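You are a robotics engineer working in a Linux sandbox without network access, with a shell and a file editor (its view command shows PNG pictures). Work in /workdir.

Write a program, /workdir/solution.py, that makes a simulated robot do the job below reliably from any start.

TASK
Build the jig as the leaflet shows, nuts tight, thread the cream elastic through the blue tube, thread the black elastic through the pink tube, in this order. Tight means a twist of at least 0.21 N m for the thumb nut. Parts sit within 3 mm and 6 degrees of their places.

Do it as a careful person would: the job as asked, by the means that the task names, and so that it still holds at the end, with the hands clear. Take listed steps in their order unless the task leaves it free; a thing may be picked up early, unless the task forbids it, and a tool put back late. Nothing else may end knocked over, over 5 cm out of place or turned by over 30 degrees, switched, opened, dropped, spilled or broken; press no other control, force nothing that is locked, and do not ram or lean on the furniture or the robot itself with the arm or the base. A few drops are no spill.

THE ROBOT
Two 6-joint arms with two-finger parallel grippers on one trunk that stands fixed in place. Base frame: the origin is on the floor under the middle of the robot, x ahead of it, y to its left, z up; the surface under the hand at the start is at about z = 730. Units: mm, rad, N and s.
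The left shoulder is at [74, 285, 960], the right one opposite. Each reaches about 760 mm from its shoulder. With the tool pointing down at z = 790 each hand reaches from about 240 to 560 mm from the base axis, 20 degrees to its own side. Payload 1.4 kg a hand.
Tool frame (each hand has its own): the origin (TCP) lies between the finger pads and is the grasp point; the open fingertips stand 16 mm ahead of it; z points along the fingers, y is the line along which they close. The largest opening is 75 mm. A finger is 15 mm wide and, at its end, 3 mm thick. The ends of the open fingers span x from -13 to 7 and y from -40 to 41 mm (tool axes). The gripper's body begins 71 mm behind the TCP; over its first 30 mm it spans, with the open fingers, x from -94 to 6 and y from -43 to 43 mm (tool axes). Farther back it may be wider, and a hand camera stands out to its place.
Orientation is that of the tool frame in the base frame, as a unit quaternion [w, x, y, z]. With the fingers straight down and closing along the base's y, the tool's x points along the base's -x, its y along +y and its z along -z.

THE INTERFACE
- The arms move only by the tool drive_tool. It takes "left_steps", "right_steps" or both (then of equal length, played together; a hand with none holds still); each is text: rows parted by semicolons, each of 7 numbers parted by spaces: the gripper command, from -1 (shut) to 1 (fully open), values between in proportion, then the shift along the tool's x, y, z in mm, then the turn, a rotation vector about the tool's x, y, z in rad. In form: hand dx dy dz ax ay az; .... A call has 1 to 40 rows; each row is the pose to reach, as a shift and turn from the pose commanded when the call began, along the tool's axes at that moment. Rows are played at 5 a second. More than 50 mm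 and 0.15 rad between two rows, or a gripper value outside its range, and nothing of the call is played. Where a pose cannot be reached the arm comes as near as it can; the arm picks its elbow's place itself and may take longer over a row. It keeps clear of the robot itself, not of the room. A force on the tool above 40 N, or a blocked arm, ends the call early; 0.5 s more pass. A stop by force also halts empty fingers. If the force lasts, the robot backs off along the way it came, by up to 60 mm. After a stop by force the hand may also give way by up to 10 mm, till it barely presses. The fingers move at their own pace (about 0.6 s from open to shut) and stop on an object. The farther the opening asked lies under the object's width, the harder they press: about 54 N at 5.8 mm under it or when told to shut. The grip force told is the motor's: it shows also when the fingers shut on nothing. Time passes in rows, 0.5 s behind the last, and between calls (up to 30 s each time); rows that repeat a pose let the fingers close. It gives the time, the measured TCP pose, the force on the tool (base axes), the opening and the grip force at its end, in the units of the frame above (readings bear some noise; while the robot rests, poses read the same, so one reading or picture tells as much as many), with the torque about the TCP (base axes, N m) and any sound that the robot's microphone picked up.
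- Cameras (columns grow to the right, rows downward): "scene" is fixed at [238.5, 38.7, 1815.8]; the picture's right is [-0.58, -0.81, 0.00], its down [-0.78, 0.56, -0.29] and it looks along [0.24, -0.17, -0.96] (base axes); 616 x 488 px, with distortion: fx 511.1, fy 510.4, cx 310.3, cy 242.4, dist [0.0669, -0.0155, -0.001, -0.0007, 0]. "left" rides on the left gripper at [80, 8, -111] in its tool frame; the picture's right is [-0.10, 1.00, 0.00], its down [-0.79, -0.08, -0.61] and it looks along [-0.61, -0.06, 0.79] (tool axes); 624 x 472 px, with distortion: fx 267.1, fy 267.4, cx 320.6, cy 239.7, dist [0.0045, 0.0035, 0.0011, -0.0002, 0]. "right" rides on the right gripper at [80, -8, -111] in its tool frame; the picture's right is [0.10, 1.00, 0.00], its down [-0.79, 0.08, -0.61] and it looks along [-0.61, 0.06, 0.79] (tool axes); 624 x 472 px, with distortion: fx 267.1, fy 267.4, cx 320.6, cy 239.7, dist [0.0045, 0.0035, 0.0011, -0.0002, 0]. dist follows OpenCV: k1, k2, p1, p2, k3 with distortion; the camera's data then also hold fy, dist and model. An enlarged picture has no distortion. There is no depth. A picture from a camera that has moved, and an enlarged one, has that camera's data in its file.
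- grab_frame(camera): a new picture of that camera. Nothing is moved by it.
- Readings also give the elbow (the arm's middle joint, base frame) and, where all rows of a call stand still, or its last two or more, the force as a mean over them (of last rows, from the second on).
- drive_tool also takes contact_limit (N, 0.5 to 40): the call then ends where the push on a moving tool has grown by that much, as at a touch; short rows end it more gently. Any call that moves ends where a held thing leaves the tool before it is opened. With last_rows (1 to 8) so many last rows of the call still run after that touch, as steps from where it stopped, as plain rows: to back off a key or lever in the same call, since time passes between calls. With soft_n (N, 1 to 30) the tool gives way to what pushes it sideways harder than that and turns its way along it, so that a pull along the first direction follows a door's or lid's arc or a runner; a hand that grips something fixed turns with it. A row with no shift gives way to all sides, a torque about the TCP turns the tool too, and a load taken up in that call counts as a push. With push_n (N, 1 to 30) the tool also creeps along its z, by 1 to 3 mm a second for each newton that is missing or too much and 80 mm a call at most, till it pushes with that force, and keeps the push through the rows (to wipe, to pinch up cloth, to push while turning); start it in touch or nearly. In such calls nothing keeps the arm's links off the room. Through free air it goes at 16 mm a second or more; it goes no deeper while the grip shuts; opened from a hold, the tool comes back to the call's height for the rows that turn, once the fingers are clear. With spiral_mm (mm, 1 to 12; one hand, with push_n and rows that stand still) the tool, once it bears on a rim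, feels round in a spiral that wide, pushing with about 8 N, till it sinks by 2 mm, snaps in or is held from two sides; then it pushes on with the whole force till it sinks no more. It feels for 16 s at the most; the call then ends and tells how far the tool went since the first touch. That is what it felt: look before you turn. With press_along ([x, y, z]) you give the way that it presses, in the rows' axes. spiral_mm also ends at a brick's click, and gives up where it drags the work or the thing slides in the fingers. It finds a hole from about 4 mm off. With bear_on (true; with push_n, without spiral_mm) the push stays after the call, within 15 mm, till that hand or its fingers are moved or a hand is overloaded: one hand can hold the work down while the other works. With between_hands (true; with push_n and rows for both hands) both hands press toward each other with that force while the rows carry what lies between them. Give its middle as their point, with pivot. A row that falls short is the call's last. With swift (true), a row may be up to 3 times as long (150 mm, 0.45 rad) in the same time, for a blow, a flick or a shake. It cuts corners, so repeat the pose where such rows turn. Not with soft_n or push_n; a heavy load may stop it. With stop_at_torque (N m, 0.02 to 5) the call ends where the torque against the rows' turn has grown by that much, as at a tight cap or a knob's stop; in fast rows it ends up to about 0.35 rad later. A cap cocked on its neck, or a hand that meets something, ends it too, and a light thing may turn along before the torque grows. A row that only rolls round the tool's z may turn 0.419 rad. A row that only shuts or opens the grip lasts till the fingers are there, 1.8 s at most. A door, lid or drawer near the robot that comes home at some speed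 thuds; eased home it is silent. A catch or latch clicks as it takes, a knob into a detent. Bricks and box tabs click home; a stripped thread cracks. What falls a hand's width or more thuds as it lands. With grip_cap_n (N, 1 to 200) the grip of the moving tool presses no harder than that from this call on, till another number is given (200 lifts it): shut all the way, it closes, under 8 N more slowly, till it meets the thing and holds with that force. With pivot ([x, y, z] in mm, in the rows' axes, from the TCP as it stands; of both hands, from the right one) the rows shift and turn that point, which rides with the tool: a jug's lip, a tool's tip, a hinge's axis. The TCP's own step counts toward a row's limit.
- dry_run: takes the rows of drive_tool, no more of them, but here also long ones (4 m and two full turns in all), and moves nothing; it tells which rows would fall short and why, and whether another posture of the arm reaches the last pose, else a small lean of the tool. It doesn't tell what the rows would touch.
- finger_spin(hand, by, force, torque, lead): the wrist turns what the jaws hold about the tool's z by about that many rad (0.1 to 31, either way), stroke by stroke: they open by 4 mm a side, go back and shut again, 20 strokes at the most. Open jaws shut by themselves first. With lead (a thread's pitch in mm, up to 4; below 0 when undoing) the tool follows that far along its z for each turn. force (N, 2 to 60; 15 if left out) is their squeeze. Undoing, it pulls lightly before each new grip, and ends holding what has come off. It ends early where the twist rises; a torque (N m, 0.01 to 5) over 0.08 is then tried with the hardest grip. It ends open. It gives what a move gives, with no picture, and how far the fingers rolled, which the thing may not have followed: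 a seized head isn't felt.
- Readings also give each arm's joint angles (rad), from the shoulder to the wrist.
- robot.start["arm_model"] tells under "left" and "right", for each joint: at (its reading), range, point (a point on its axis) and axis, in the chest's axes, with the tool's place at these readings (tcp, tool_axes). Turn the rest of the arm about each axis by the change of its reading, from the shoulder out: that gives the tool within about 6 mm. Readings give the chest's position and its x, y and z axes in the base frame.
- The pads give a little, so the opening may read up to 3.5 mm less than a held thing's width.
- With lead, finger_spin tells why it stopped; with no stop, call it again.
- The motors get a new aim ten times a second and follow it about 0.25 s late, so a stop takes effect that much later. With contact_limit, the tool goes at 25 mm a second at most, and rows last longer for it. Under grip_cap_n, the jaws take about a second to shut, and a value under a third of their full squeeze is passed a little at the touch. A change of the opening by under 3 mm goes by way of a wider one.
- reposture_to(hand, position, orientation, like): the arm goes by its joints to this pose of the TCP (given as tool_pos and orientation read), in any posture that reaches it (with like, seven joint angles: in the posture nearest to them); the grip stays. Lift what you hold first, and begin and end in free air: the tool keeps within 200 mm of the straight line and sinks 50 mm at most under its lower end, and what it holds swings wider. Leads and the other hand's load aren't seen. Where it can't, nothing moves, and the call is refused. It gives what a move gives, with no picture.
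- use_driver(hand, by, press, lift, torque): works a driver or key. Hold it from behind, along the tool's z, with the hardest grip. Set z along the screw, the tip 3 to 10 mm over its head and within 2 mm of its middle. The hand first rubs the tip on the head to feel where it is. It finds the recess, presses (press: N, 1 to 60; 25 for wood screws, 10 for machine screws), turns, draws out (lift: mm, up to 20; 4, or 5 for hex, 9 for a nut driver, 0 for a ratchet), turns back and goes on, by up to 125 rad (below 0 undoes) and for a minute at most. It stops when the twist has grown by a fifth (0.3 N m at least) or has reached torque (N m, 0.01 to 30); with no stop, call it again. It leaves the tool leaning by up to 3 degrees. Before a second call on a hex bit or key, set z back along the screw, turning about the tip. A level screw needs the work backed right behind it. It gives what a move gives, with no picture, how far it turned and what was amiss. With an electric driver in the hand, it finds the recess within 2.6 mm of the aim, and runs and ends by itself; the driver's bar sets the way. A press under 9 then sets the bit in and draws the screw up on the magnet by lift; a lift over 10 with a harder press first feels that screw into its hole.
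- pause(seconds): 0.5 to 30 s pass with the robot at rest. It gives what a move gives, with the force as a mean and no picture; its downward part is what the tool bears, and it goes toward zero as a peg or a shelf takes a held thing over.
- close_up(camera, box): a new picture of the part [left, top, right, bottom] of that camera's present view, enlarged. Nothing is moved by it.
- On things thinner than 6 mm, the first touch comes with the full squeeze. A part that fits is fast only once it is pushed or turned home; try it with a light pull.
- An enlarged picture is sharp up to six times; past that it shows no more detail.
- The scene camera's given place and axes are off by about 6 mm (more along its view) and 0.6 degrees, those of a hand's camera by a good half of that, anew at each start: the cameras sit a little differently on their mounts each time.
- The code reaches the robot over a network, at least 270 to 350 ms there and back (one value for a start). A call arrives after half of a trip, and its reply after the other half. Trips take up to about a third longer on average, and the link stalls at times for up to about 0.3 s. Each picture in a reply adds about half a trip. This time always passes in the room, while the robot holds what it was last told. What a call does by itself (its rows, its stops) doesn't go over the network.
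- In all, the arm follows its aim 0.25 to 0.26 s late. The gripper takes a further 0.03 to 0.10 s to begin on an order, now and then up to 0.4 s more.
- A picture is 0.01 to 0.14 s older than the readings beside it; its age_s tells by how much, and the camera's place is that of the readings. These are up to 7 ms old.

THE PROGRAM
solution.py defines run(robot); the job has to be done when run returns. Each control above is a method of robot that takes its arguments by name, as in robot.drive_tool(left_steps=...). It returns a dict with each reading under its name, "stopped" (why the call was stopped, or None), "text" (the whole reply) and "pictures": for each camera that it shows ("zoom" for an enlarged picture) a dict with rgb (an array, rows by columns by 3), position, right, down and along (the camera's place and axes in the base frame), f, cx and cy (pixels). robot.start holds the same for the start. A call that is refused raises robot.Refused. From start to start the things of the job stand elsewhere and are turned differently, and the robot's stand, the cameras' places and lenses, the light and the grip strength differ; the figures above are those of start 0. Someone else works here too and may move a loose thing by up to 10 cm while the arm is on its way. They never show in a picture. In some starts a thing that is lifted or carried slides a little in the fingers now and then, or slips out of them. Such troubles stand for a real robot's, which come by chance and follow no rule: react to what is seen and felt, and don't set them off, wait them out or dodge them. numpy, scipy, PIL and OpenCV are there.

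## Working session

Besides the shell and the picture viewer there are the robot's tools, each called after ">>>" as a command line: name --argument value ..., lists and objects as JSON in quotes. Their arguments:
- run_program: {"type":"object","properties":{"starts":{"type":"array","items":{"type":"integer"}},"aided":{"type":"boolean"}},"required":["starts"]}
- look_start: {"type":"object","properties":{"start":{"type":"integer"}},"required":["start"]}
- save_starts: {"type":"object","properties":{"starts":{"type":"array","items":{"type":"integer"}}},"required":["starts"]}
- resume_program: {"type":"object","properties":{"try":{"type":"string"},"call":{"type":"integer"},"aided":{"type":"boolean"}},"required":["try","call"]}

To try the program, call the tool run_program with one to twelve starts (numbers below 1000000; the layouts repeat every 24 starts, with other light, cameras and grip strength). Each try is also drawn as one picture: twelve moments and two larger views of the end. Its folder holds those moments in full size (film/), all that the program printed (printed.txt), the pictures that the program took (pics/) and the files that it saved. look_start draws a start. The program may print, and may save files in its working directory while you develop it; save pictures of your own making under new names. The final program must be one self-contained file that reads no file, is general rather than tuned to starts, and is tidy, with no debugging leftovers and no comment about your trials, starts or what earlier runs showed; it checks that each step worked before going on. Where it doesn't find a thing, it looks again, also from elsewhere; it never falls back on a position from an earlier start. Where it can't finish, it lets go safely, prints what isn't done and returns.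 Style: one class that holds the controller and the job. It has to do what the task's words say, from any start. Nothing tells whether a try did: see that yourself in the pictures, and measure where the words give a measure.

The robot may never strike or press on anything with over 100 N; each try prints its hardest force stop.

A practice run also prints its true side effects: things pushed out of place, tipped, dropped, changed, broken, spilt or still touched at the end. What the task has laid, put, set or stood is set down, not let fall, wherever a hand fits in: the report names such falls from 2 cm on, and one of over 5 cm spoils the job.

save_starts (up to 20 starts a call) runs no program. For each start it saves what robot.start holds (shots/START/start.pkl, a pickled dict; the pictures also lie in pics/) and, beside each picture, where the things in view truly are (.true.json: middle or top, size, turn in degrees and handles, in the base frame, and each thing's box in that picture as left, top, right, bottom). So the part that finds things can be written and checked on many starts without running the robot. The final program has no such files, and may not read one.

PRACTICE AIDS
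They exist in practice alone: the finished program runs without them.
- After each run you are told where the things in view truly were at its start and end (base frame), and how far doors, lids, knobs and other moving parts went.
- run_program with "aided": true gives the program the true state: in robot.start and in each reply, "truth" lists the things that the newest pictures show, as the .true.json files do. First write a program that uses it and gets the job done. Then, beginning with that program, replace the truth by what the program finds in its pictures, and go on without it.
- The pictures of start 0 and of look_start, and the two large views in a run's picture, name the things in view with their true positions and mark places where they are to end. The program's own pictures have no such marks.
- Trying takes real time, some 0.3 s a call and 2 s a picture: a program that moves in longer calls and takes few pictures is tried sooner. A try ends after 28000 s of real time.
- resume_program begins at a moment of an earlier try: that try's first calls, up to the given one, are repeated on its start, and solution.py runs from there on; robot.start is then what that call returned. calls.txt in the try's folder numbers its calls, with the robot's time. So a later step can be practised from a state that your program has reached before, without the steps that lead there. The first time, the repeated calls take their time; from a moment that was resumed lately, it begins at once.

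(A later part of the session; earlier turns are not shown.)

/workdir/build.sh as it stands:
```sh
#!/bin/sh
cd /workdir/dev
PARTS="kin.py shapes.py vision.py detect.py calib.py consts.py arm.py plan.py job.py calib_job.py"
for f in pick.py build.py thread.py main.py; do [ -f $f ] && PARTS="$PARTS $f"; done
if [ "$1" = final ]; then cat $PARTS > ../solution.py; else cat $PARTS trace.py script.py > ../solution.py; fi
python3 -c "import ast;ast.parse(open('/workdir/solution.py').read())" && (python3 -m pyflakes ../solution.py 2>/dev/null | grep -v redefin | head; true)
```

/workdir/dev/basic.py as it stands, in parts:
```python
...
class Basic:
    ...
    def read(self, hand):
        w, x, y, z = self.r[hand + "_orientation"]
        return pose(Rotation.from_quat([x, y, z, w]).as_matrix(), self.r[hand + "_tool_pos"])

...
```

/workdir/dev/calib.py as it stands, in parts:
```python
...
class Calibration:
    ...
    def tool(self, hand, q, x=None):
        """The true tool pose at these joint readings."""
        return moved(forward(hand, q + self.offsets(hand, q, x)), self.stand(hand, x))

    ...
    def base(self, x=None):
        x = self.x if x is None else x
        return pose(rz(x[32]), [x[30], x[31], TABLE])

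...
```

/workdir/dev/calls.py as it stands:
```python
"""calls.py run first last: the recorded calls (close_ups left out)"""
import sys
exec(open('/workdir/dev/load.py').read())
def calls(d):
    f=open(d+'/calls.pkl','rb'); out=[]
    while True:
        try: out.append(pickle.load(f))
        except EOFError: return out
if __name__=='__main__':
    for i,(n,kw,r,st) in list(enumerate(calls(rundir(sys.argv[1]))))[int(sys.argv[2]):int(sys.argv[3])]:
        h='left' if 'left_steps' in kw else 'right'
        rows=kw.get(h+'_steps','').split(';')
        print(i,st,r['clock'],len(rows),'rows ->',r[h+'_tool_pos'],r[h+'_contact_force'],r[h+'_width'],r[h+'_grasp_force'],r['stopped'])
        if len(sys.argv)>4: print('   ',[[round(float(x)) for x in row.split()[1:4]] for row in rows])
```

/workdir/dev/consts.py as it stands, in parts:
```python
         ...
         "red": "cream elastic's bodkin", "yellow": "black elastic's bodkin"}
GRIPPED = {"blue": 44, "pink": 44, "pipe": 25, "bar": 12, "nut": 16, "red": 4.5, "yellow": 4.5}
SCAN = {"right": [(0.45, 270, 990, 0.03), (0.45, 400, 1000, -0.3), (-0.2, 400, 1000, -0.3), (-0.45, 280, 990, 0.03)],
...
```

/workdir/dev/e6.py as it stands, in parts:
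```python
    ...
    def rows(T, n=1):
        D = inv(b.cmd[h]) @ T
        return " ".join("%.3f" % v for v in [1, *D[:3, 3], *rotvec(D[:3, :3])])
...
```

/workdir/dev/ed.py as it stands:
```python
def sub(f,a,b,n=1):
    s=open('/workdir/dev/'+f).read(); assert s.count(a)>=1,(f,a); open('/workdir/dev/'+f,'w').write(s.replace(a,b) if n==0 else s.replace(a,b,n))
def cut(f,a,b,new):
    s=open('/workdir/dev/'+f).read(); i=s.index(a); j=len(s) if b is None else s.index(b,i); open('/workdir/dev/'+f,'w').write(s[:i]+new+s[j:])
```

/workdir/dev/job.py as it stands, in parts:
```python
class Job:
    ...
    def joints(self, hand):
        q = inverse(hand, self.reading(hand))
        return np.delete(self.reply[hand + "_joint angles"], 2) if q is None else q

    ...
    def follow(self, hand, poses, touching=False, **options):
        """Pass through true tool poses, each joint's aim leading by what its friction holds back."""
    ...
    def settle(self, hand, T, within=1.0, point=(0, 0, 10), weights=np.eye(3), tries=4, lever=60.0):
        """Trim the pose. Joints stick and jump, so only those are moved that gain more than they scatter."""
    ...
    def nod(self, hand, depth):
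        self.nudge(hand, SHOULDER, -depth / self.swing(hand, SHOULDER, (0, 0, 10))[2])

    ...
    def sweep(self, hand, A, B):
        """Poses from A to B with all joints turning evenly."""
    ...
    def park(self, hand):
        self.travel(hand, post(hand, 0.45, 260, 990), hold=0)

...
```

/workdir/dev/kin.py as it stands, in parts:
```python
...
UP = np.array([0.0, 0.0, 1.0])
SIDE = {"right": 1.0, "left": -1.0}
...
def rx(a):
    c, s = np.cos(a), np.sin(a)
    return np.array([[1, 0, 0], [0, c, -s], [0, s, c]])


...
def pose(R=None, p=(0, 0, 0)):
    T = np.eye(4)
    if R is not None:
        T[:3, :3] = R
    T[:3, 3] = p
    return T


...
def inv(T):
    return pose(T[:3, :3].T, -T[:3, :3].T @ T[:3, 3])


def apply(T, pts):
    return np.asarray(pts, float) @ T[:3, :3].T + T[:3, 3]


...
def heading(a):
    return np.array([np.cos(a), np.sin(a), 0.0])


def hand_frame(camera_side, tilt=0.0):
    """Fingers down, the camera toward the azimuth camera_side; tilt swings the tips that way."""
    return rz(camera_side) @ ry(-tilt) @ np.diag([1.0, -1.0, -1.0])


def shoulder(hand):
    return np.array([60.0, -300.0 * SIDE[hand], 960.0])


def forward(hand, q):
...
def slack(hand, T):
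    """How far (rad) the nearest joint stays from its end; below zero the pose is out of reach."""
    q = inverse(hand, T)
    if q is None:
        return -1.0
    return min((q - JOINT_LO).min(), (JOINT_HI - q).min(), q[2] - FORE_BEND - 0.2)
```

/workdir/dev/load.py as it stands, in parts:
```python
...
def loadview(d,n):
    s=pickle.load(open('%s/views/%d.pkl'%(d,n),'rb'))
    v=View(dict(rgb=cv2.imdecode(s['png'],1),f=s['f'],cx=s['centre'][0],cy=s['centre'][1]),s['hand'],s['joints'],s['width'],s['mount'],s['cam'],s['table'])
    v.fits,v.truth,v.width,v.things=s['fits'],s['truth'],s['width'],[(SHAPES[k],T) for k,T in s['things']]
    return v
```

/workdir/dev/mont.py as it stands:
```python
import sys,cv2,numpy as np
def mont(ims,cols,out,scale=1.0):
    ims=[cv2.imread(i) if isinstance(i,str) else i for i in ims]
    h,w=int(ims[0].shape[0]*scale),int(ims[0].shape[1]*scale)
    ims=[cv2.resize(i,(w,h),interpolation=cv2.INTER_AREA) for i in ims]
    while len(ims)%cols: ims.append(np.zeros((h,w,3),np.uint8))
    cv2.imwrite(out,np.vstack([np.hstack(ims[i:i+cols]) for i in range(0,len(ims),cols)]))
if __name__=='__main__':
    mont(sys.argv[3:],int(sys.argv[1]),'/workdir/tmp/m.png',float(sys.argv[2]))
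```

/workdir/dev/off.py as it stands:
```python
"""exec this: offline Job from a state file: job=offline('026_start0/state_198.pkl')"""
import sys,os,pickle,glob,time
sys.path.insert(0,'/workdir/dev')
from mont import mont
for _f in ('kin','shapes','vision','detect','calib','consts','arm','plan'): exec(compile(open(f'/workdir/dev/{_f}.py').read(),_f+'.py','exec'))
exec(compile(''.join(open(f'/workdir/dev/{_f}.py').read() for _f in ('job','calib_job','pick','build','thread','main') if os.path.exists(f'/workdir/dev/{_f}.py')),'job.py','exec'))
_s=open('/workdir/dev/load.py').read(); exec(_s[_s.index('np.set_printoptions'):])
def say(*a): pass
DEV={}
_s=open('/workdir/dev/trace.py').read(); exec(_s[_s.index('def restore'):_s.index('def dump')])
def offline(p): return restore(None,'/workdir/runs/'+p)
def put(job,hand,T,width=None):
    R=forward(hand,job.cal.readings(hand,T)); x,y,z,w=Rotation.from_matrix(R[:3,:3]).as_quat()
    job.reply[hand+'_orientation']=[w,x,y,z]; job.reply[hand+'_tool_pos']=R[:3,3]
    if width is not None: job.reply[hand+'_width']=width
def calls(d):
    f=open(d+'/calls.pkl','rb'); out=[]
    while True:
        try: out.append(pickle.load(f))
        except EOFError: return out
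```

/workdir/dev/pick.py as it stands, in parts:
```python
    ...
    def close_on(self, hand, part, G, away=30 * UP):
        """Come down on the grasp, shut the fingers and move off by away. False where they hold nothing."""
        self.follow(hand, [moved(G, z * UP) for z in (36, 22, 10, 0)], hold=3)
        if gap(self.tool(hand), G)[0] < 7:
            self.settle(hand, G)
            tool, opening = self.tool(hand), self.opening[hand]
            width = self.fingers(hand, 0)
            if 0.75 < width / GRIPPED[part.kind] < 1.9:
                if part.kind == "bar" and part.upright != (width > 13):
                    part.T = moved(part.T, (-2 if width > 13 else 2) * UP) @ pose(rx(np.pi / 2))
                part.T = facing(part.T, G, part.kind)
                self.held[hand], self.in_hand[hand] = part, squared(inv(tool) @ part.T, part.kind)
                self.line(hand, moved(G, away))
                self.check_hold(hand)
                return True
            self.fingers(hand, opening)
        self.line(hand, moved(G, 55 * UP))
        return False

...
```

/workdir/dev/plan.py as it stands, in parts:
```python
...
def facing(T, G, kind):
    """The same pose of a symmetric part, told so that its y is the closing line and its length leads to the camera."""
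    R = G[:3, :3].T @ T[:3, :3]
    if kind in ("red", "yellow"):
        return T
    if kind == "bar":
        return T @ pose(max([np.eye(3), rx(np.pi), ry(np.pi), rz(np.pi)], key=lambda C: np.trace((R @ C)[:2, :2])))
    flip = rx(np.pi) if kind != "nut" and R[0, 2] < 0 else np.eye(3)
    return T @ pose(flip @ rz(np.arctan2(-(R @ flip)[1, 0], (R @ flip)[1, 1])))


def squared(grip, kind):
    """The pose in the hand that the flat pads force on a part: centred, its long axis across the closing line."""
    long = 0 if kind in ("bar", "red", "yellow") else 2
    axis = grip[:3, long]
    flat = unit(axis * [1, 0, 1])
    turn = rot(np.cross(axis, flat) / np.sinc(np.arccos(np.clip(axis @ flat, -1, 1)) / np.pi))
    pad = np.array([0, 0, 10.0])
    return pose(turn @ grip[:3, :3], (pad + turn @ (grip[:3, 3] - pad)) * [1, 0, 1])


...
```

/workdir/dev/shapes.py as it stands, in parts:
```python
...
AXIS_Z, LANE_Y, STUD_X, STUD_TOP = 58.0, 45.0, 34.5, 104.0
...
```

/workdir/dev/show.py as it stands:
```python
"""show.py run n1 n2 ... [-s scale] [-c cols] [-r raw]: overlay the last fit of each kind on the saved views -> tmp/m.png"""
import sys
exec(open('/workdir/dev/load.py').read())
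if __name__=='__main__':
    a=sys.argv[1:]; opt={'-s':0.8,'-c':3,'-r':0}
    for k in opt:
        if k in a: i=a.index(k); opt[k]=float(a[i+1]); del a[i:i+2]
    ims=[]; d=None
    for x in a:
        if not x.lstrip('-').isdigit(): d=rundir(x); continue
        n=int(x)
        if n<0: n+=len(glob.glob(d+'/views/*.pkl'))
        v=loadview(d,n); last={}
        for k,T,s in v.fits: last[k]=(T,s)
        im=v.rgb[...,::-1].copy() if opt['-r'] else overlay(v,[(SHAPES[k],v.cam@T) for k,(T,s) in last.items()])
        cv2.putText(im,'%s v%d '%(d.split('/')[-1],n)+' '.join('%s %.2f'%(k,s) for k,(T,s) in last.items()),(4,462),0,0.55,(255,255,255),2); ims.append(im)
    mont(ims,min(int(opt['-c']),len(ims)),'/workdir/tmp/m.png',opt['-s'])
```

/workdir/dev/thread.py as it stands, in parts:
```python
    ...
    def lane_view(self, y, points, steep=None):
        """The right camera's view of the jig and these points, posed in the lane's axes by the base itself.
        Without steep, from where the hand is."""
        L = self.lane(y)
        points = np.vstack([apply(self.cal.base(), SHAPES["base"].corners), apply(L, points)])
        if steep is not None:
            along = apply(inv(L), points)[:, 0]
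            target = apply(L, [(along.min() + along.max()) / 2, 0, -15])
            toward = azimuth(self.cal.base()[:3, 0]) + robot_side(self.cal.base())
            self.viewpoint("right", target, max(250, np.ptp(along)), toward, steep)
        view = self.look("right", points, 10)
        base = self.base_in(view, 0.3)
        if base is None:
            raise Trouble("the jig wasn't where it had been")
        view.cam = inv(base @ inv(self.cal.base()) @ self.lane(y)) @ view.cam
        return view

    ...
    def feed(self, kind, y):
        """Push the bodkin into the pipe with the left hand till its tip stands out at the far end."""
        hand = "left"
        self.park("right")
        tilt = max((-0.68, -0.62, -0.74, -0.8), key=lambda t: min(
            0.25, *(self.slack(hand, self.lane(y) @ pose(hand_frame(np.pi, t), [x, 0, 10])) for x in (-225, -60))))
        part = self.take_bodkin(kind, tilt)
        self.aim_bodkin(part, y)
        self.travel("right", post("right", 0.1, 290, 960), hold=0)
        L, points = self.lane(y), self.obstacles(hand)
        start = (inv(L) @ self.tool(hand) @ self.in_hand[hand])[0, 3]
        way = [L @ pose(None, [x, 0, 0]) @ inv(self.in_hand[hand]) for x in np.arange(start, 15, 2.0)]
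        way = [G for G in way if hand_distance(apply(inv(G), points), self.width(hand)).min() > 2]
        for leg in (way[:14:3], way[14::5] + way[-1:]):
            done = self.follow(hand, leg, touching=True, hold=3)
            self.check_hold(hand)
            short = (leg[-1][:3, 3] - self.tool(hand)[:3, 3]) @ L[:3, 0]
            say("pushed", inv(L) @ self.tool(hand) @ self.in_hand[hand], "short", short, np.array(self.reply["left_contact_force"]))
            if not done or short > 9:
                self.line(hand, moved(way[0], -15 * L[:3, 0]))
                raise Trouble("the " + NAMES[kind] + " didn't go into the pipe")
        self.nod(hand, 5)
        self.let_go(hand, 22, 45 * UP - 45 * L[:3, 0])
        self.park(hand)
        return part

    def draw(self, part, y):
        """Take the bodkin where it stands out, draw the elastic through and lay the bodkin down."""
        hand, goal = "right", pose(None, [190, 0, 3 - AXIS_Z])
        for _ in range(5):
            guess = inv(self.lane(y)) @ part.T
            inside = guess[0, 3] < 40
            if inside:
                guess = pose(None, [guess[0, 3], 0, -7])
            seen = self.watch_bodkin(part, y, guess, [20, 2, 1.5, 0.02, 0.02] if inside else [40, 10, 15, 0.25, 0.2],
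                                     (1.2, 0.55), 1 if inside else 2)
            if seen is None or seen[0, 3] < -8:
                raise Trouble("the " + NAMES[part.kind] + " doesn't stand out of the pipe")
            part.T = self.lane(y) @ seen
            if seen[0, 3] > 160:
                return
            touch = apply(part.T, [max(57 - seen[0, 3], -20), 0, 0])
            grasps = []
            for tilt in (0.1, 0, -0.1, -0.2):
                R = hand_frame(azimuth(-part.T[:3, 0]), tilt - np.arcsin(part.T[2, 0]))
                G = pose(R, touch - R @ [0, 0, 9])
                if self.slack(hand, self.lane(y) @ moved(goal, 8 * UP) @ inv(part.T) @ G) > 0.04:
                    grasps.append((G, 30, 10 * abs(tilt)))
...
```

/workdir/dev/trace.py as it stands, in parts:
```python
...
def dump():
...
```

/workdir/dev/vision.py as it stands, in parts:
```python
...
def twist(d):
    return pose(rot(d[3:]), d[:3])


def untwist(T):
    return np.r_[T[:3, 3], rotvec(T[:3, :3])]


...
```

```bash
cd /workdir; grep -vE 'travel|viewpoint|park|lane |lane ->' runs/028_start5/log.txt | cut -c1-175 | sed 's/  */ /g' | awk '/take_bodkin/{f=1} f' | grep -vE '^\s*$|^ \[' | head -150
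```

```text
 324.2 #22 take_bodkin red -0.68
 324.2 #22 spot_bodkin left red
 324.2 #22 scan left 0.00 0.00
 326.7 #24 look left v10 zoom 1.0 cpu 0.0
 329.5 #26 look left v11 zoom 1.0 cpu 0.0
 332.3 #28 look left v12 zoom 1.0 cpu 0.0
 332.3 #28 scan -> (v10,v11,v12)
 332.3 #28 map_table (v10,v11,v12)
 332.3 #28 spot_bodkin -> red@361,41
 332.3 #28 measure_bodkin left red@361,41
 336.3 #30 look left v13 zoom 2.1 cpu 0.0
 336.3 #30 bodkin [366.0 39.9 733.7|z 0.00 -0.01 1.00] [-88.2 -0.5] misfit 0.02 slimmer 1.26
 339.3 #32 look left v14 zoom 2.1 cpu 0.0
 339.3 #32 bodkin [364.8 40.8 734.2|z 0.00 -0.01 1.00] [-88.3 -0.4] misfit 0.28 slimmer 5.33
 339.3 #32 measure_bodkin -> v14
 339.3 #32 bodkin_grasp left red@365,41 v14 ((-63,0),(-66,1),(-60,1)) (-0.68) (0,-0.15,0.15)
 339.3 #32 bodkin_grasp -> ([363.8 108.4 745.3|z 0.02 -0.63 -0.78],26.00)
 339.3 #32 pinch left red@365,41 ([363.8 108.4 745.3|z 0.02 -0.63 -0.78],26.00)
 344.5 #34 look left v15 zoom 3.6 cpu 0.0
 344.5 #34 pinch [-3.4 -0.1 0.4 0. -0.3 0.3] misfit 0.37
 344.5 #34 close_on left red@365,44 [363.3 111.8 745.3|z 0.02 -0.63 -0.78] [ 0. 0. 30.]
 353.3 #39 settle left [363.3 111.8 745.3|z 0.02 -0.63 -0.78] off [ 1.5 -0.2 -1.1] 1.1deg F [ 0.6 -0.3 -0.2] w 25.90 -> 1.83
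 354.8 #40 fingers left 0 -> 6.60
 356.4 #41 line left [363.3 111.8 775.3|z 0.02 -0.63 -0.78] off [ 4. -2.2 4.5] 1.2deg F [ 0.5 0.3 -1.5] w 6.60 -> True
 356.4 #41 close_on -> True
 356.4 #41 pinch -> True
 356.4 #41 take_bodkin -> red@365,44
 356.4 #41 aim_bodkin red@365,44 -45.00
 358.7 #42 watch_bodkin red@365,44 -45.00 [-149.5 -3.4 5.9|z 0.01 0.01 1.00] list5 (1.30,0.55) 1
 358.7 #42 lane_view -45.00 [[ -64.5 -4.1 5.5]
 361.8 #44 look right v16 zoom 2.1 cpu 0.0
 361.8 #44 base_in v16 0.30 -> [-1.5 0.3 -0.6 0.1 0.3 0.2] fit(0.65 n284 c0.66 [424.4 -226.0 729.0|z 0.00 -0.01 1.00]) cpu 0.7
 361.8 #44 lane_view -> v16
 361.8 #44 lane_view -45.00 [[ -64.5 -4.1 5.5]
 365.5 #46 look right v17 zoom 2.0 cpu 0.0
 365.5 #46 base_in v17 0.30 -> [ 0.8 0.7 0.8 0.4 -0.1 -0.3] fit(0.70 n268 c0.65 [425.4 -228.1 731.0|z -0.01 0.00 1.00]) cpu 0.4
 365.5 #46 lane_view -> v17
 365.5 #46 watch [-71.4 -3.7 5. ] [-1.1 -0.7] was [-74.5 -4. 5.5] misfit 0.03
 365.5 #46 watch_bodkin -> [-146.4 -2.3 6.0|z 0.01 0.01 1.00]
 368.4 #47 line left [328.9 -45.7 800.0|z 0.18 -0.62 -0.76] off [ 0.2 1.1 -1.1] 0.5deg F [-1.1 1.4 -0.2] w 6.60 -> True
 372.8 #50 settle left [328.9 -45.7 800.0|z 0.18 -0.62 -0.76] off [ 1.3 -1.1 0.2] 0.1deg F [-0.7 0.8 0.7] w 6.60 -> 0.89
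 372.8 #50 watch_bodkin red@365,44 -45.00 [-128.6 0.8 0.3|z -0.00 0.00 1.00] list5 (None) 1
 372.8 #50 lane_view -45.00 [[ -43.6 0.7 0.4]
 372.8 #51 look right v18 zoom 2.2 cpu 0.0
 372.8 #51 base_in v18 0.30 -> [ 0.5 0.8 0.7 0.4 -0. -0.2] fit(0.74 n267 c0.65 [425.4 -227.7 730.8|z -0.01 -0.00 1.00]) cpu 0.5
 372.8 #51 lane_view -> v18
 372.8 #51 watch [-53.6 1.2 2.1] [-0.1 0.3] was [-53.6 0.7 0.4] misfit 0.08
 372.8 #51 watch_bodkin -> [-128.6 1.3 1.8|z -0.00 0.00 1.00]
 379.8 #53 pushed [-104.4 1.9 1.0|z -0.01 -0.01 1.00] short -0.02 [-2.2 1.7 -0.1]
 383.9 #54 pushed [9.7 1.4 4.8|z -0.01 -0.00 1.00] short -0.14 [-2. 2.8 1.1]
 385.7 #55 let_go left 22 [-11.4 43.5 45. ]
 387.2 #56 fingers left 22 -> 21.50
 388.7 #57 line left [352.9 -136.0 844.2|z 0.18 -0.62 -0.76] off [ 3. -1.7 2.5] 1.0deg F [ 1.4 -1.7 0.1] w 21.50 -> True
 394.0 #58 feed -> red@384,-247
 394.0 #58 draw red@384,-247 -45.00
 394.0 #58 watch_bodkin red@384,-247 -45.00 [8.5 0.0 -7.0|z 0.00 0.00 1.00] list5 (1.20,0.55) 1
 394.0 #58 lane_view -45.00 [[ 93.5 0. -7. ]
 396.0 #60 look right v19 zoom 2.5 cpu 0.0
 396.0 #60 base_in v19 0.30 -> [-1.7 0.3 -1.4 0.2 0.1 0.3] fit(0.75 n286 c0.68 [424.2 -225.5 728.5|z -0.00 -0.00 1.00]) cpu 0.4
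 396.0 #60 lane_view -> v19
 396.0 #60 lane_view -45.00 [[ 93.5 0. -7. ]
 400.0 #62 look right v20 zoom 2.2 cpu 0.0
 400.0 #62 base_in v20 0.30 -> [-0.5 0.6 0.8 0.4 -0.3 -0.3] fit(0.63 n252 c0.62 [424.8 -226.6 730.9|z -0.01 0.00 1.00]) cpu 1.1
 400.0 #62 lane_view -> v20
 400.0 #62 watch [84. 1. -6.2] [ 0.2 -0. ] was [83.5 0. -7. ] misfit 0.17
 400.0 #62 watch_bodkin -> [9.0 0.7 -6.1|z 0.00 0.00 1.00]
 407.3 #63 lane_view -45.00 [[94. 1. -6.2]]
 407.3 #64 look right v21 zoom 1.9 cpu 0.0
 407.3 #64 base_in v21 0.30 -> [ 0.2 0.3 -0.6 -0. 0.5 -0.1] fit(0.88 n182 c0.49 [424.6 -227.2 729.6|z 0.01 -0.01 1.00]) cpu 0.4
 407.3 #64 lane_view -> v21
 407.3 #64 close_on right red@384,-248 [396.4 -294.1 790.3|z -0.00 0.00 -1.00] [0. 0. 2.]
 410.4 #65 settle right [396.4 -294.1 790.3|z -0.00 0.00 -1.00] off [-0.6 0.6 -0.1] 0.3deg F [0. 0.5 1.5] w 29.70 -> 0.83
 411.9 #66 fingers right 0 -> 7.10
 413.3 #67 line right [396.4 -294.1 792.3|z -0.00 0.00 -1.00] off [ 0.6 -0. -0.4] 0.2deg F [-0.3 0.4 -1.8] w 7.10 -> True
 413.3 #67 close_on -> True
 418.0 #68 let_go right 26 [ 0. 0. 60.]
 419.4 #69 fingers right 26 -> 26.00
 420.9 #70 line right [441.4 -469.1 806.3|z -0.00 -0.01 -1.00] off [ 4.2 -1.3 -0.9] 1.0deg F [ 0.4 -1.2 -1.5] w 26.00 -> True
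 420.9 #70 watch_bodkin red@429,-423 -45.00 [191.0 0.2 -50.8|z -0.00 0.00 1.00] list5 (1.20,0.55) 2
 420.9 #70 lane_view -45.00 [[276. 0.4 -50.4]
 425.2 #72 look right v22 zoom 2.1 cpu 0.0
 425.2 #72 base_in v22 0.30 -> [-0.1 -0.8 -1.5 -0.2 -0.5 0.2] fit(0.66 n338 c0.70 [423.4 -227.3 728.3|z 0.00 0.01 1.00]) cpu 0.8
 425.2 #72 lane_view -> v22
 425.2 #72 lane_view -45.00 [[276. 0.4 -50.4]
 429.2 #74 look right v23 zoom 2.0 cpu 0.0
 429.2 #74 base_in v23 0.30 -> [ 3.9 -1.3 -3. -0.1 -0.7 0. ] fit(0.71 n309 c0.67 [424.1 -231.4 726.0|z 0.00 0.02 1.00]) cpu 0.7
 429.2 #74 lane_view -> v23
 429.2 #74 watch [263.2 5.4 -56.9] [ 0.8 -1. ] was [266. 0.4 -50.5] misfit 1.00
 429.2 #74 watch_bodkin -> [188.2 4.3 -55.6|z 0.02 0.00 1.00]
 429.2 #74 lane_view -45.00 ((-200,0,-58),(270,0,-58)) 1.20
 434.4 #76 look right v24 zoom 2.1 cpu 0.0
 434.4 #76 base_in v24 0.30 -> [ 3.1 0.7 0.6 -0.1 -0.6 0.1] fit(0.70 n341 c0.70 [426.0 -230.1 730.6|z -0.00 0.01 1.00]) cpu 0.4
 434.4 #76 lane_view -> v24
 434.4 #76 CHECKPOINT thread 199
 434.4 #76 thread yellow 45.00
 434.4 #76 feed yellow 45.00
 440.9 #77 take_bodkin yellow -0.68
 440.9 #77 spot_bodkin left yellow
 440.9 #77 scan left 0.00 0.00
 443.2 #79 look left v25 zoom 1.0 cpu 0.0
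 446.0 #81 look left v26 zoom 1.0 cpu 0.0
 448.8 #83 look left v27 zoom 1.0 cpu 0.0
 448.8 #83 scan -> (v25,v26,v27)
 448.8 #83 map_table (v25,v26,v27)
 448.8 #83 spot_bodkin -> yellow@493,32
 448.8 #83 measure_bodkin left yellow@493,32
 452.7 #85 look left v28 zoom 2.1 cpu 0.0
 452.7 #85 bodkin [497.0 24.4 730.8|z 0.00 -0.01 1.00] [-88. -0.4] misfit 0.05 slimmer 4.88
 457.2 #87 look left v29 zoom 1.9 cpu 0.0
 457.2 #87 bodkin [497.3 24.8 730.6|z 0.00 -0.00 1.00] [-88.3 -0.2] misfit 0.06 slimmer 6.00
 457.2 #87 measure_bodkin -> v29
 457.2 #87 bodkin_grasp left yellow@496,25 v29 ((-63,0),(-66,1),(-60,1)) (-0.68) (0,-0.15,0.15)
 457.2 #87 bodkin_grasp -> ([494.5 92.2 745.3|z 0.02 -0.63 -0.78],26.00)
 457.2 #87 pinch left yellow@496,25 ([494.5 92.2 745.3|z 0.02 -0.63 -0.78],26.00)
 464.5 #89 look left v30 zoom 3.5 cpu 0.0
 464.5 #89 pinch [-6. 2. -0.1 0. -0. 0.2] misfit 0.49
 464.5 #89 close_on left yellow@498,31 [496.1 98.2 745.3|z 0.02 -0.63 -0.78] [ 0. 0. 30.]
 473.3 #94 settle left [496.1 98.2 745.3|z 0.02 -0.63 -0.78] off [ 5.6 -1.4 3.5] 1.2deg F [-2.2 0.1 0.1] w 25.80 -> 6.82
 474.8 #95 fingers left 0 -> 0.00
 476.2 #96 fingers left 26.00 -> 26.10
 477.9 #97 line left [496.1 98.2 800.3|z 0.02 -0.63 -0.78] off [ 3. -1.6 3.1] 0.8deg F [-0.2 -0.6 -1.7] w 26.10 -> True
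 477.9 #97 close_on -> False
 477.9 #97 pinch -> False
 477.9 #97 measure_bodkin left yellow@498,31
 482.6 #99 look left v31 zoom 2.1 cpu 0.0
 482.6 #99 bodkin [500.9 25.6 729.2|z 0.00 -0.00 1.00] [-88.3 -0.1] misfit 0.03 slimmer 5.03
 486.9 #101 look left v32 zoom 1.9 cpu 0.0
 486.9 #101 bodkin [499.8 25.4 729.1|z 0.00 -0.00 1.00] [-88.3 -0.1] misfit 0.15 slimmer 5.79
 486.9 #101 measure_bodkin -> v32
 486.9 #101 bodkin_grasp left yellow@498,25 v32 ((-63,0),(-66,1),(-60,1)) (-0.68) (0,-0.15,0.15)
 486.9 #101 bodkin_grasp -> ([496.1 92.4 745.3|z 0.02 -0.63 -0.78],26.00)
 486.9 #101 pinch left yellow@498,25 ([496.1 92.4 745.3|z 0.02 -0.63 -0.78],26.00)
 494.0 #103 look left v33 zoom 3.6 cpu 0.0
 494.0 #103 pinch [-5.4 0. -0. 0. -0.1 0.1] misfit 0.47
 494.0 #103 close_on left yellow@498,30 [495.8 97.8 745.3|z 0.02 -0.63 -0.78] [ 0. 0. 30.]
 499.9 #106 settle left [495.8 97.8 745.3|z 0.02 -0.63 -0.78] off [0.3 0.4 0.3] 0.5deg F [-0.1 -0.7 2.2] w 26.10 -> 0.55
 501.3 #107 fingers left 0 -> 6.20
 503.0 #108 line left [495.8 97.8 775.3|z 0.02 -0.63 -0.78] off [ 0.5 -1.6 0.1] 0.3deg F [-0.9 0.2 -1.5] w 6.20 -> True
 503.0 #108 close_on -> True
 503.0 #108 pinch -> True
 503.0 #108 take_bodkin -> yellow@498,30
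 503.0 #108 aim_bodkin yellow@498,30 45.00
 505.1 #109 watch_bodkin yellow@498,30 45.00 [-151.9 -5.9 5.9|z -0.00 0.02 1.00] list5 (1.30,0.55) 1
 505.1 #109 lane_view 45.00 [[ -66.9 -6.5 6. ]
 508.5 #111 look right v34 zoom 1.8 cpu 0.0
 508.5 #111 base_in v34 0.30 -> [-0.2 -0.7 -1.1 -0.2 0.2 -0.3] fit(0.83 n161 c0.42 [423.4 -226.9 728.8|z 0.00 -0.00 1.00]) cpu 0.4
 508.5 #111 lane_view -> v34
 508.5 #111 lane_view 45.00 [[ -66.9 -6.5 6. ]
 511.8 #113 look right v35 zoom 1.5 cpu 0.0
 511.8 #113 base_in v35 0.30 -> [-0.1 -0.4 -0.1 -0.1 0.1 -0. ] fit(0.78 n139 c0.34 [423.7 -227.0 729.9|z 0.00 -0.00 1.00]) cpu 0.4
```

View /workdir/runs/028_start5/film.png

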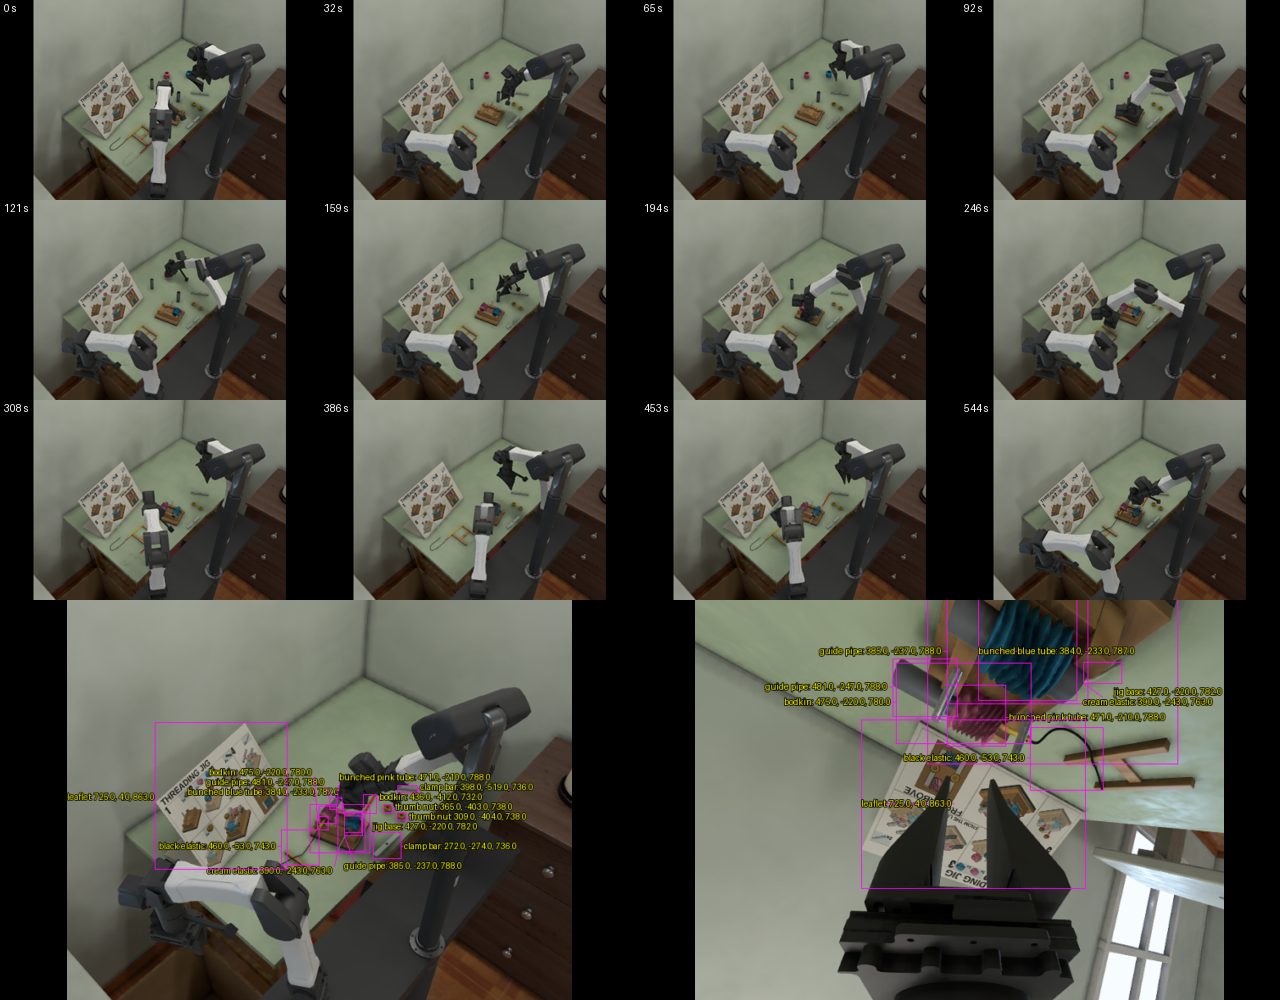

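```bash
cd /workdir; grep -vE 'travel|viewpoint|park|lane |lane ->|lane_view' runs/028_start5/log.txt | cut -c1-175 | sed 's/  */ /g' | awk '/look right v35/{f=1} f' | grep -vE '^\s*$|^ \[' | head -30; python3 dev/show.py r028_start5 16 17 18 19 20 24 34 35 36 -s 0.65 -c 3 -r 1
```

```text
 511.8 #113 look right v35 zoom 1.5 cpu 0.0
 511.8 #113 base_in v35 0.30 -> [-0.1 -0.4 -0.1 -0.1 0.1 -0. ] fit(0.78 n139 c0.34 [423.7 -227.0 729.9|z 0.00 -0.00 1.00]) cpu 0.4
 511.8 #113 watch [-70.9 -4.2 -3.3] [ 0.3 -3.1] was [-76.9 -6.4 6. ] misfit 0.14
 511.8 #113 watch_bodkin -> [-145.7 -4.6 0.7|z 0.05 0.02 1.00]
 514.6 #114 line left [415.4 -17.1 802.5|z 0.17 -0.65 -0.74] off [1.4 2. 0.9] 0.9deg F [-2.9 1.2 0.4] w 6.20 -> True
 516.0 #115 settle left [415.4 -17.1 802.5|z 0.17 -0.65 -0.74] off [-0.2 0.3 0.8] 0.3deg F [-1.3 1.9 -0.7] w 6.20 -> 1.18
 516.0 #115 watch_bodkin yellow@498,30 45.00 [-130.3 -0.5 0.8|z -0.00 -0.00 1.00] list5 (None) 1
 516.0 #116 look right v36 zoom 1.6 cpu 0.0
 516.0 #116 base_in v36 0.30 -> [-0.2 -0.4 -0. -0.1 -0. -0. ] fit(0.79 n139 c0.34 [423.7 -226.8 729.9|z 0.00 0.00 1.00]) cpu 0.4
 516.0 #116 watch [-56.2 -0.5 2.4] [-0.3 -0.1] was [-55.3 -0.9 0.9] misfit 0.06
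 516.0 #116 watch_bodkin -> [-131.2 -0.1 2.5|z 0.00 -0.00 1.00]
 523.3 #118 pushed [-105.7 2.5 2.9|z -0.01 -0.00 1.00] short -1.20 [-1.7 3. 0.2]
 527.4 #119 pushed [14.4 3.8 7.6|z -0.01 -0.00 1.00] short -1.25 [-2.1 3.4 -0.6]
 529.2 #120 let_go left 22 [-11.4 43.5 45. ]
 530.6 #121 fingers left 22 -> 22.30
 532.1 #122 line left [442.7 -112.1 847.1|z 0.17 -0.66 -0.74] off [ 5.6 -2.9 4.4] 1.1deg F [ 2.4 -1.6 1.1] w 22.30 -> True
 537.1 #123 feed -> yellow@474,-227
 537.1 #123 draw yellow@474,-227 45.00
 537.1 #123 watch_bodkin yellow@474,-227 45.00 [13.0 0.0 -7.0|z 0.00 0.00 1.00] list5 (1.20,0.55) 1
 539.5 #125 look right v37 zoom 2.3 cpu 0.0
 539.5 #125 base_in v37 0.30 -> [-1.2 -0.5 -1. 0. 0.4 -0.1] fit(0.76 n161 c0.44 [423.2 -225.8 729.0|z 0.00 -0.01 1.00]) cpu 0.3
 543.3 #127 look right v38 zoom 1.7 cpu 0.0
 543.3 #127 base_in v38 0.30 -> [-0.8 -1.5 0.6 -0.5 -0.1 0.4] fit(0.80 n178 c0.43 [422.4 -226.5 730.6|z 0.01 0.00 1.00]) cpu 0.4
 543.3 #127 !! draw the black elastic's bodkin doesn't stand out of the pipe
 543.3 #127 !! thread the black elastic's bodkin doesn't stand out of the pipe
Traceback (most recent call last):
 File "solution.py", line 2606, in run
 script(job, resumed)
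 ~~~~~~^^^^^^^^^^^^^^
 File "solution.py", line 2619, in script
```

View /workdir/tmp/m.png

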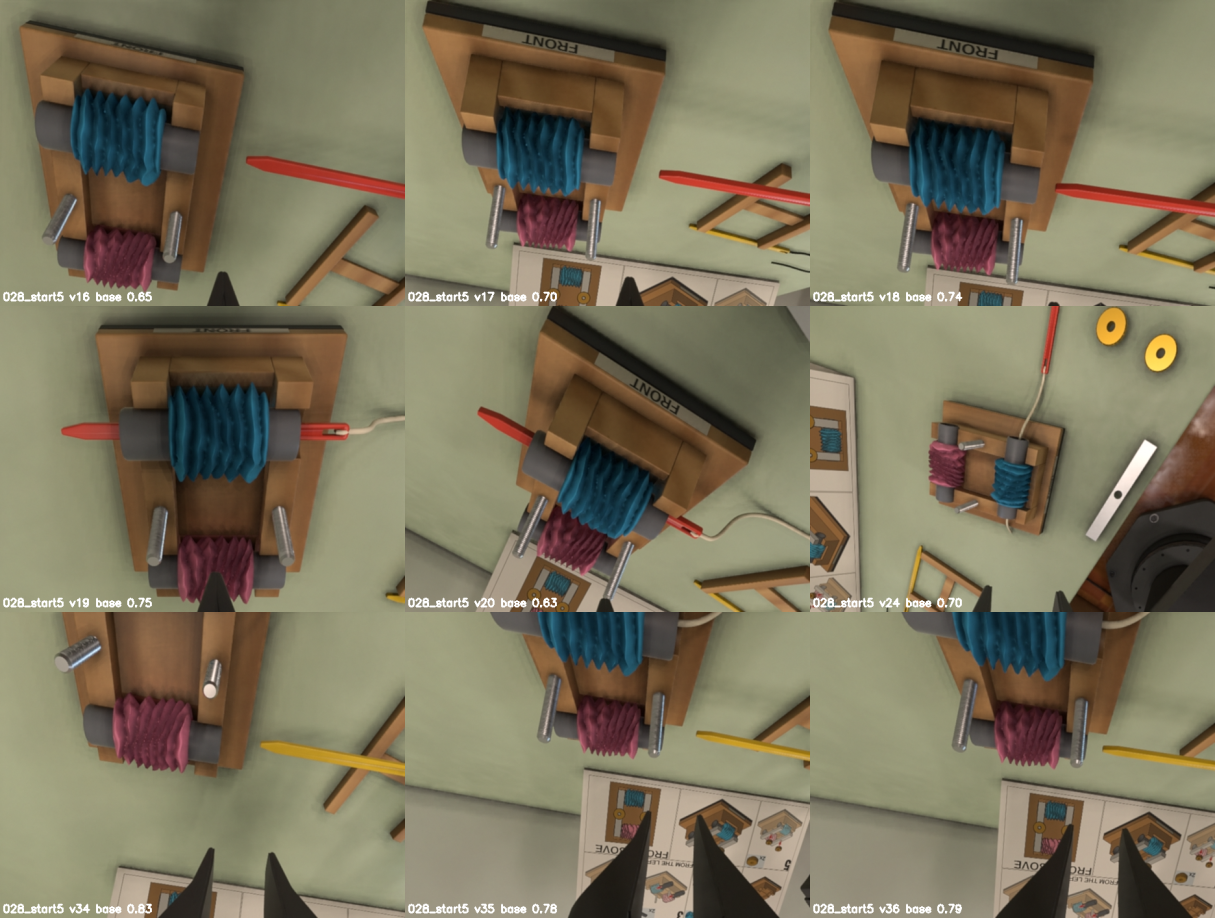

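```bash
cd /workdir; python3 dev/calls.py r028_start5 0 400 | awk '$1+0>462 && $1+0<476 || $2+0>462 && $2+0<476' | cut -c1-200 | head -20; python3 - <<'E'
exec(open('/workdir/dev/off.py').read())
d='/workdir/runs/028_start5'
a=loadview(d,24).rgb[...,::-1]; ims=[cv2.resize(a[200:400,230:480],(624,472),interpolation=cv2.INTER_CUBIC)]+[loadview(d,n).rgb[...,::-1] for n in (23,30,31,33,37)]
mont(ims,3,'/workdir/tmp/m.png',0.65)
E
```

```text
(no output)
```

View /workdir/tmp/m.png

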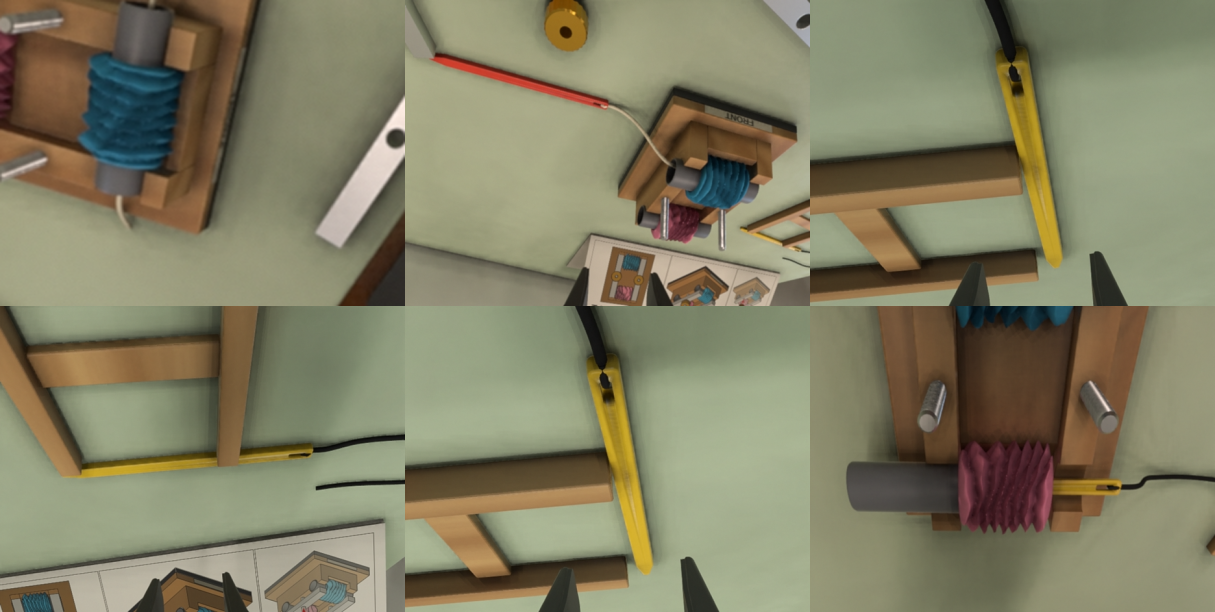

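```bash
cd /workdir; cat dev/calls.py; python3 - <<'E'
exec(open('/workdir/dev/off.py').read())
C=calls('/workdir/runs/028_start5'); job=offline('028_start5/state_199.pkl')
for n,kw,r,st in C:
    if 462<r['clock']<478 or 493<r['clock']<503 or 346<r['clock']<355 or 520<r['clock']<528:
        job.reply=r; rows=kw.get('left_steps','').split(';')
        print(r['clock'],st,job.tool('left')[:3,3].round(1),job.joints('left').round(3),r['left_contact_force'],r['left_width'],len(rows),rows[-1][:32])
E
```

```text
"""calls.py run first last: the recorded calls (close_ups left out)"""
import sys
exec(open('/workdir/dev/load.py').read())
def calls(d):
    f=open(d+'/calls.pkl','rb'); out=[]
    while True:
        try: out.append(pickle.load(f))
        except EOFError: return out
if __name__=='__main__':
    for i,(n,kw,r,st) in list(enumerate(calls(rundir(sys.argv[1]))))[int(sys.argv[2]):int(sys.argv[3])]:
        h='left' if 'left_steps' in kw else 'right'
        rows=kw.get(h+'_steps','').split(';')
        print(i,st,r['clock'],len(rows),'rows ->',r[h+'_tool_pos'],r[h+'_contact_force'],r[h+'_width'],r[h+'_grasp_force'],r['stopped'])
        if len(sys.argv)>4: print('   ',[[round(float(x)) for x in row.split()[1:4]] for row in rows])
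347.5 ['close_on'] [362.6 111.7 744.5] [ 0.35  0.57  2.22  0.06  0.94 -1.11] [0.3, 0.0, 1.3] 25.9 7 -0.3067 38.4927 -7.5494 36.4869 
348.9 ['settle'] [361.7 112.8 743.7] [ 0.35  0.57  2.22  0.06  0.93 -1.11] [-0.4, -0.1, 0.2] 25.9 3 -0.3067 0.1603 0.6098 -1.0055 -0
350.4 ['settle'] [362.1 113.3 744.1] [ 0.34  0.57  2.22  0.06  0.92 -1.11] [-0.1, -0.4, 0.7] 25.9 3 -0.3067 -0.8272 1.6255 -0.5248 -
351.8 ['settle'] [365.1 112.  744.4] [ 0.34  0.57  2.22  0.04  0.92 -1.11] [-0.3, -0.6, 0.7] 25.9 3 -0.3067 -0.9061 1.2240 0.1789 -0
353.3 ['settle'] [364.6 112.3 744.3] [ 0.34  0.57  2.23  0.04  0.92 -1.11] [0.6, -0.3, -0.2] 25.9 3 -0.3067 2.3679 -5.6998 -0.4741 0
354.8 ['fingers'] [364.4 112.5 744.3] [ 0.34  0.57  2.23  0.04  0.92 -1.11] [1.0, -0.4, 0.6] 6.6 2 -1.0000 0.0000 0.0000 0.0000 0.0
464.5 ['travel'] [497.   91.7 790.6] [ 0.29  0.82  1.48  0.57  0.93 -1.17] [-2.3, -0.6, 1.0] 25.8 28 -0.3067 -23.7793 -12.1682 41.754
467.5 ['close_on'] [496.6  98.9 747.6] [ 0.28  0.91  1.49  0.49  0.92 -1.19] [-0.3, 0.1, 0.5] 25.8 7 -0.3067 37.3798 -4.2862 32.8939 
469.0 ['settle'] [497.4  98.5 746.4] [ 0.28  0.92  1.5   0.48  0.92 -1.2 ] [0.1, 0.5, 1.1] 25.8 3 -0.3067 0.9046 -0.6623 2.0104 -0
470.4 ['settle'] [493.4  99.1 743.3] [ 0.28  0.92  1.51  0.48  0.91 -1.19] [0.5, -0.4, 0.6] 25.8 3 -0.3067 1.6745 -6.0242 -0.3584 0
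471.9 ['settle'] [493.7  98.8 743.8] [ 0.28  0.92  1.51  0.48  0.91 -1.18] [-2.6, -0.2, 1.3] 25.8 3 -0.3067 -7.4784 10.4406 -3.6958 
473.3 ['settle'] [501.7  96.8 748.8] [ 0.28  0.92  1.49  0.48  0.91 -1.2 ] [-2.2, 0.1, 0.1] 25.8 3 -0.3067 -1.4439 3.2330 -0.6890 -
474.8 ['fingers'] [501.8  96.8 748.8] [ 0.28  0.92  1.49  0.48  0.91 -1.2 ] [-0.7, 0.2, 0.5] 0.0 2 -1.0000 0.0000 0.0000 0.0000 0.0
476.2 ['fingers'] [501.9  96.7 748.8] [ 0.28  0.92  1.49  0.48  0.91 -1.2 ] [-1.8, 0.1, 1.1] 26.1 2 -0.3067 0.0000 0.0000 0.0000 0.0
477.9 ['line'] [499.2  96.6 803.4] [ 0.28  0.8   1.45  0.63  0.91 -1.2 ] [-0.2, -0.6, -1.7] 26.1 4 -0.3067 -47.2074 1.0709 -51.3920
494.0 ['travel'] [497.4  92.6 790.5] [ 0.29  0.82  1.47  0.58  0.92 -1.17] [-3.7, -0.6, -0.4] 26.1 27 -0.3067 -24.5856 -0.5028 52.9974
497.0 ['close_on'] [495.2  98.8 747.4] [ 0.28  0.91  1.51  0.48  0.92 -1.19] [-0.7, 0.2, 0.9] 26.1 7 -0.3067 36.5999 -5.4964 33.5027 
498.4 ['settle'] [497.7  97.9 747.1] [ 0.28  0.91  1.51  0.46  0.92 -1.18] [-1.0, -0.2, 1.5] 26.1 3 -0.3067 0.6081 -0.4375 2.0069 -0
499.9 ['settle'] [496.1  98.2 745.6] [ 0.28  0.91  1.51  0.46  0.92 -1.19] [-0.1, -0.7, 2.2] 26.1 3 -0.3067 1.1306 -1.4309 0.8347 0.
501.3 ['fingers'] [496.   98.2 745.2] [ 0.28  0.91  1.51  0.46  0.91 -1.19] [-2.5, 0.2, 2.1] 6.2 2 -1.0000 0.0000 0.0000 0.0000 0.0
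523.3 ['feed'] [423.6 -40.8 802.7] [ 0.64  0.67  1.77  0.06  1.12 -0.55] [-1.7, 3.0, 0.2] 6.2 8 -1.0000 -14.5293 2.3571 17.6137 
527.4 ['feed'] [ 455.1 -156.7  807.3] [ 0.78  1.02  1.11  0.33  1.21 -0.43] [-2.1, 3.4, -0.6] 6.2 16 -1.0000 -89.4916 1.5190 78.9997 
```

```bash
cd /workdir/dev; python3 - <<'E'
from ed import *
sub('pick.py','''            self.settle(hand, G)
            tool, opening''','''            high = self.tool(hand)[2, 3] - G[2, 3]
            if part.kind not in BODKINS:
                self.settle(hand, G)
            elif high > 0.5:
                self.nod(hand, high + 0.5)
            tool, opening''')
sub('consts.py','GRIPPED =','BODKINS = ("red", "yellow")\nGRIPPED =')
sub('arm.py','if kind in ("red", "yellow"):','if kind in BODKINS:')
sub('arm.py','kind in ("bar", "red", "yellow")','kind in ("bar", *BODKINS)')
sub('thread.py','''        way = [L @ pose(None, [x, 0, 0]) @ inv(self.in_hand[hand]) for x in np.arange(start, 15, 2.0)]''','''        way = [L @ pose(None, [x, 0, -1.5]) @ inv(self.in_hand[hand]) for x in np.arange(start, 12, 2.0)]''')
sub('thread.py','''        for leg in (way[:14:3], way[14::5] + way[-1:]):
            done = self.follow(hand, leg, touching=True, hold=3)''','''        for leg in np.array_split(way, 5):
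            done = self.follow(hand, leg[::-4][::-1], hold=3)''')
sub('thread.py','''        self.nod(hand, 5)
''','''        self.nod(hand, 4)
''')
sub('thread.py','pose(None, [190, 0, 3 - AXIS_Z])','pose(None, [182, 0, 3 - AXIS_Z])')
sub('thread.py','if seen[0, 3] > 160:','if seen[0, 3] > 155:')
sub('thread.py','''            along = apply(inv(L), points)[:, 0]
            target = apply(L, [(along.min() + along.max()) / 2, 0, -15])''','''            along, across = apply(inv(L), points)[:, 0], apply(inv(L), self.cal.base()[:3, 3])[1]
            target = apply(L, [(along.min() + along.max()) / 2, across, -15])''')
E
cat > script.py <<'E'

RESUME = None


def script(job, resumed):
    rng = np.random.default_rng(int(abs(job.reply["right_tool_pos"][0]) * 10))
    out = []
    for hand in SIDE:
        job.park(hand)
    for hand in SIDE:
        n = 0
        back = inv(forward(hand, job.aim[hand]))
        while n < 260:
            a = rng.uniform(-1.2, 1.0) * -SIDE[hand]
            p = shoulder(hand) * [1, 1, 0] + rng.uniform(130, 340) * heading(a) + rng.uniform(750, 1020) * UP
            T = pose(hand_frame(a + np.pi + rng.uniform(-1.9, 1.9), rng.uniform(-1.1, 0.7)) @ rx(rng.uniform(-0.5, 0.5)), p)
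            if slack(hand, T) < 0.02:
                continue
            n += 1
            rows = [[0, *untwist(back @ P)] for P in job.sweep(hand, inv(back), T)[-40:]]
            r = job.robot.r.dry_run(**{hand + "_steps": ";".join(" ".join("%.4f" % v for v in row) for row in rows)})
            out.append((hand, T, len(rows), r["text"], [inv(back) @ twist(np.array(x[1:])) if "twist" in globals() else None for x in rows[-1:]], job.sweep(hand, inv(back), T)[-40:]))
    pickle.dump(out, open("dry.pkl", "wb"))
E
cd ..; ./build.sh
```

```text
Traceback (most recent call last):
  File "<stdin>", line 10, in <module>
  File "/workdir/dev/ed.py", line 2, in sub
    s=open('/workdir/dev/'+f).read(); assert s.count(a)>=1,(f,a); open('/workdir/dev/'+f,'w').write(s.replace(a,b) if n==0 else s.replace(a,b,n))
                                             ^^^^^^^^^^^^^
AssertionError: ('arm.py', 'if kind in ("red", "yellow"):')
```

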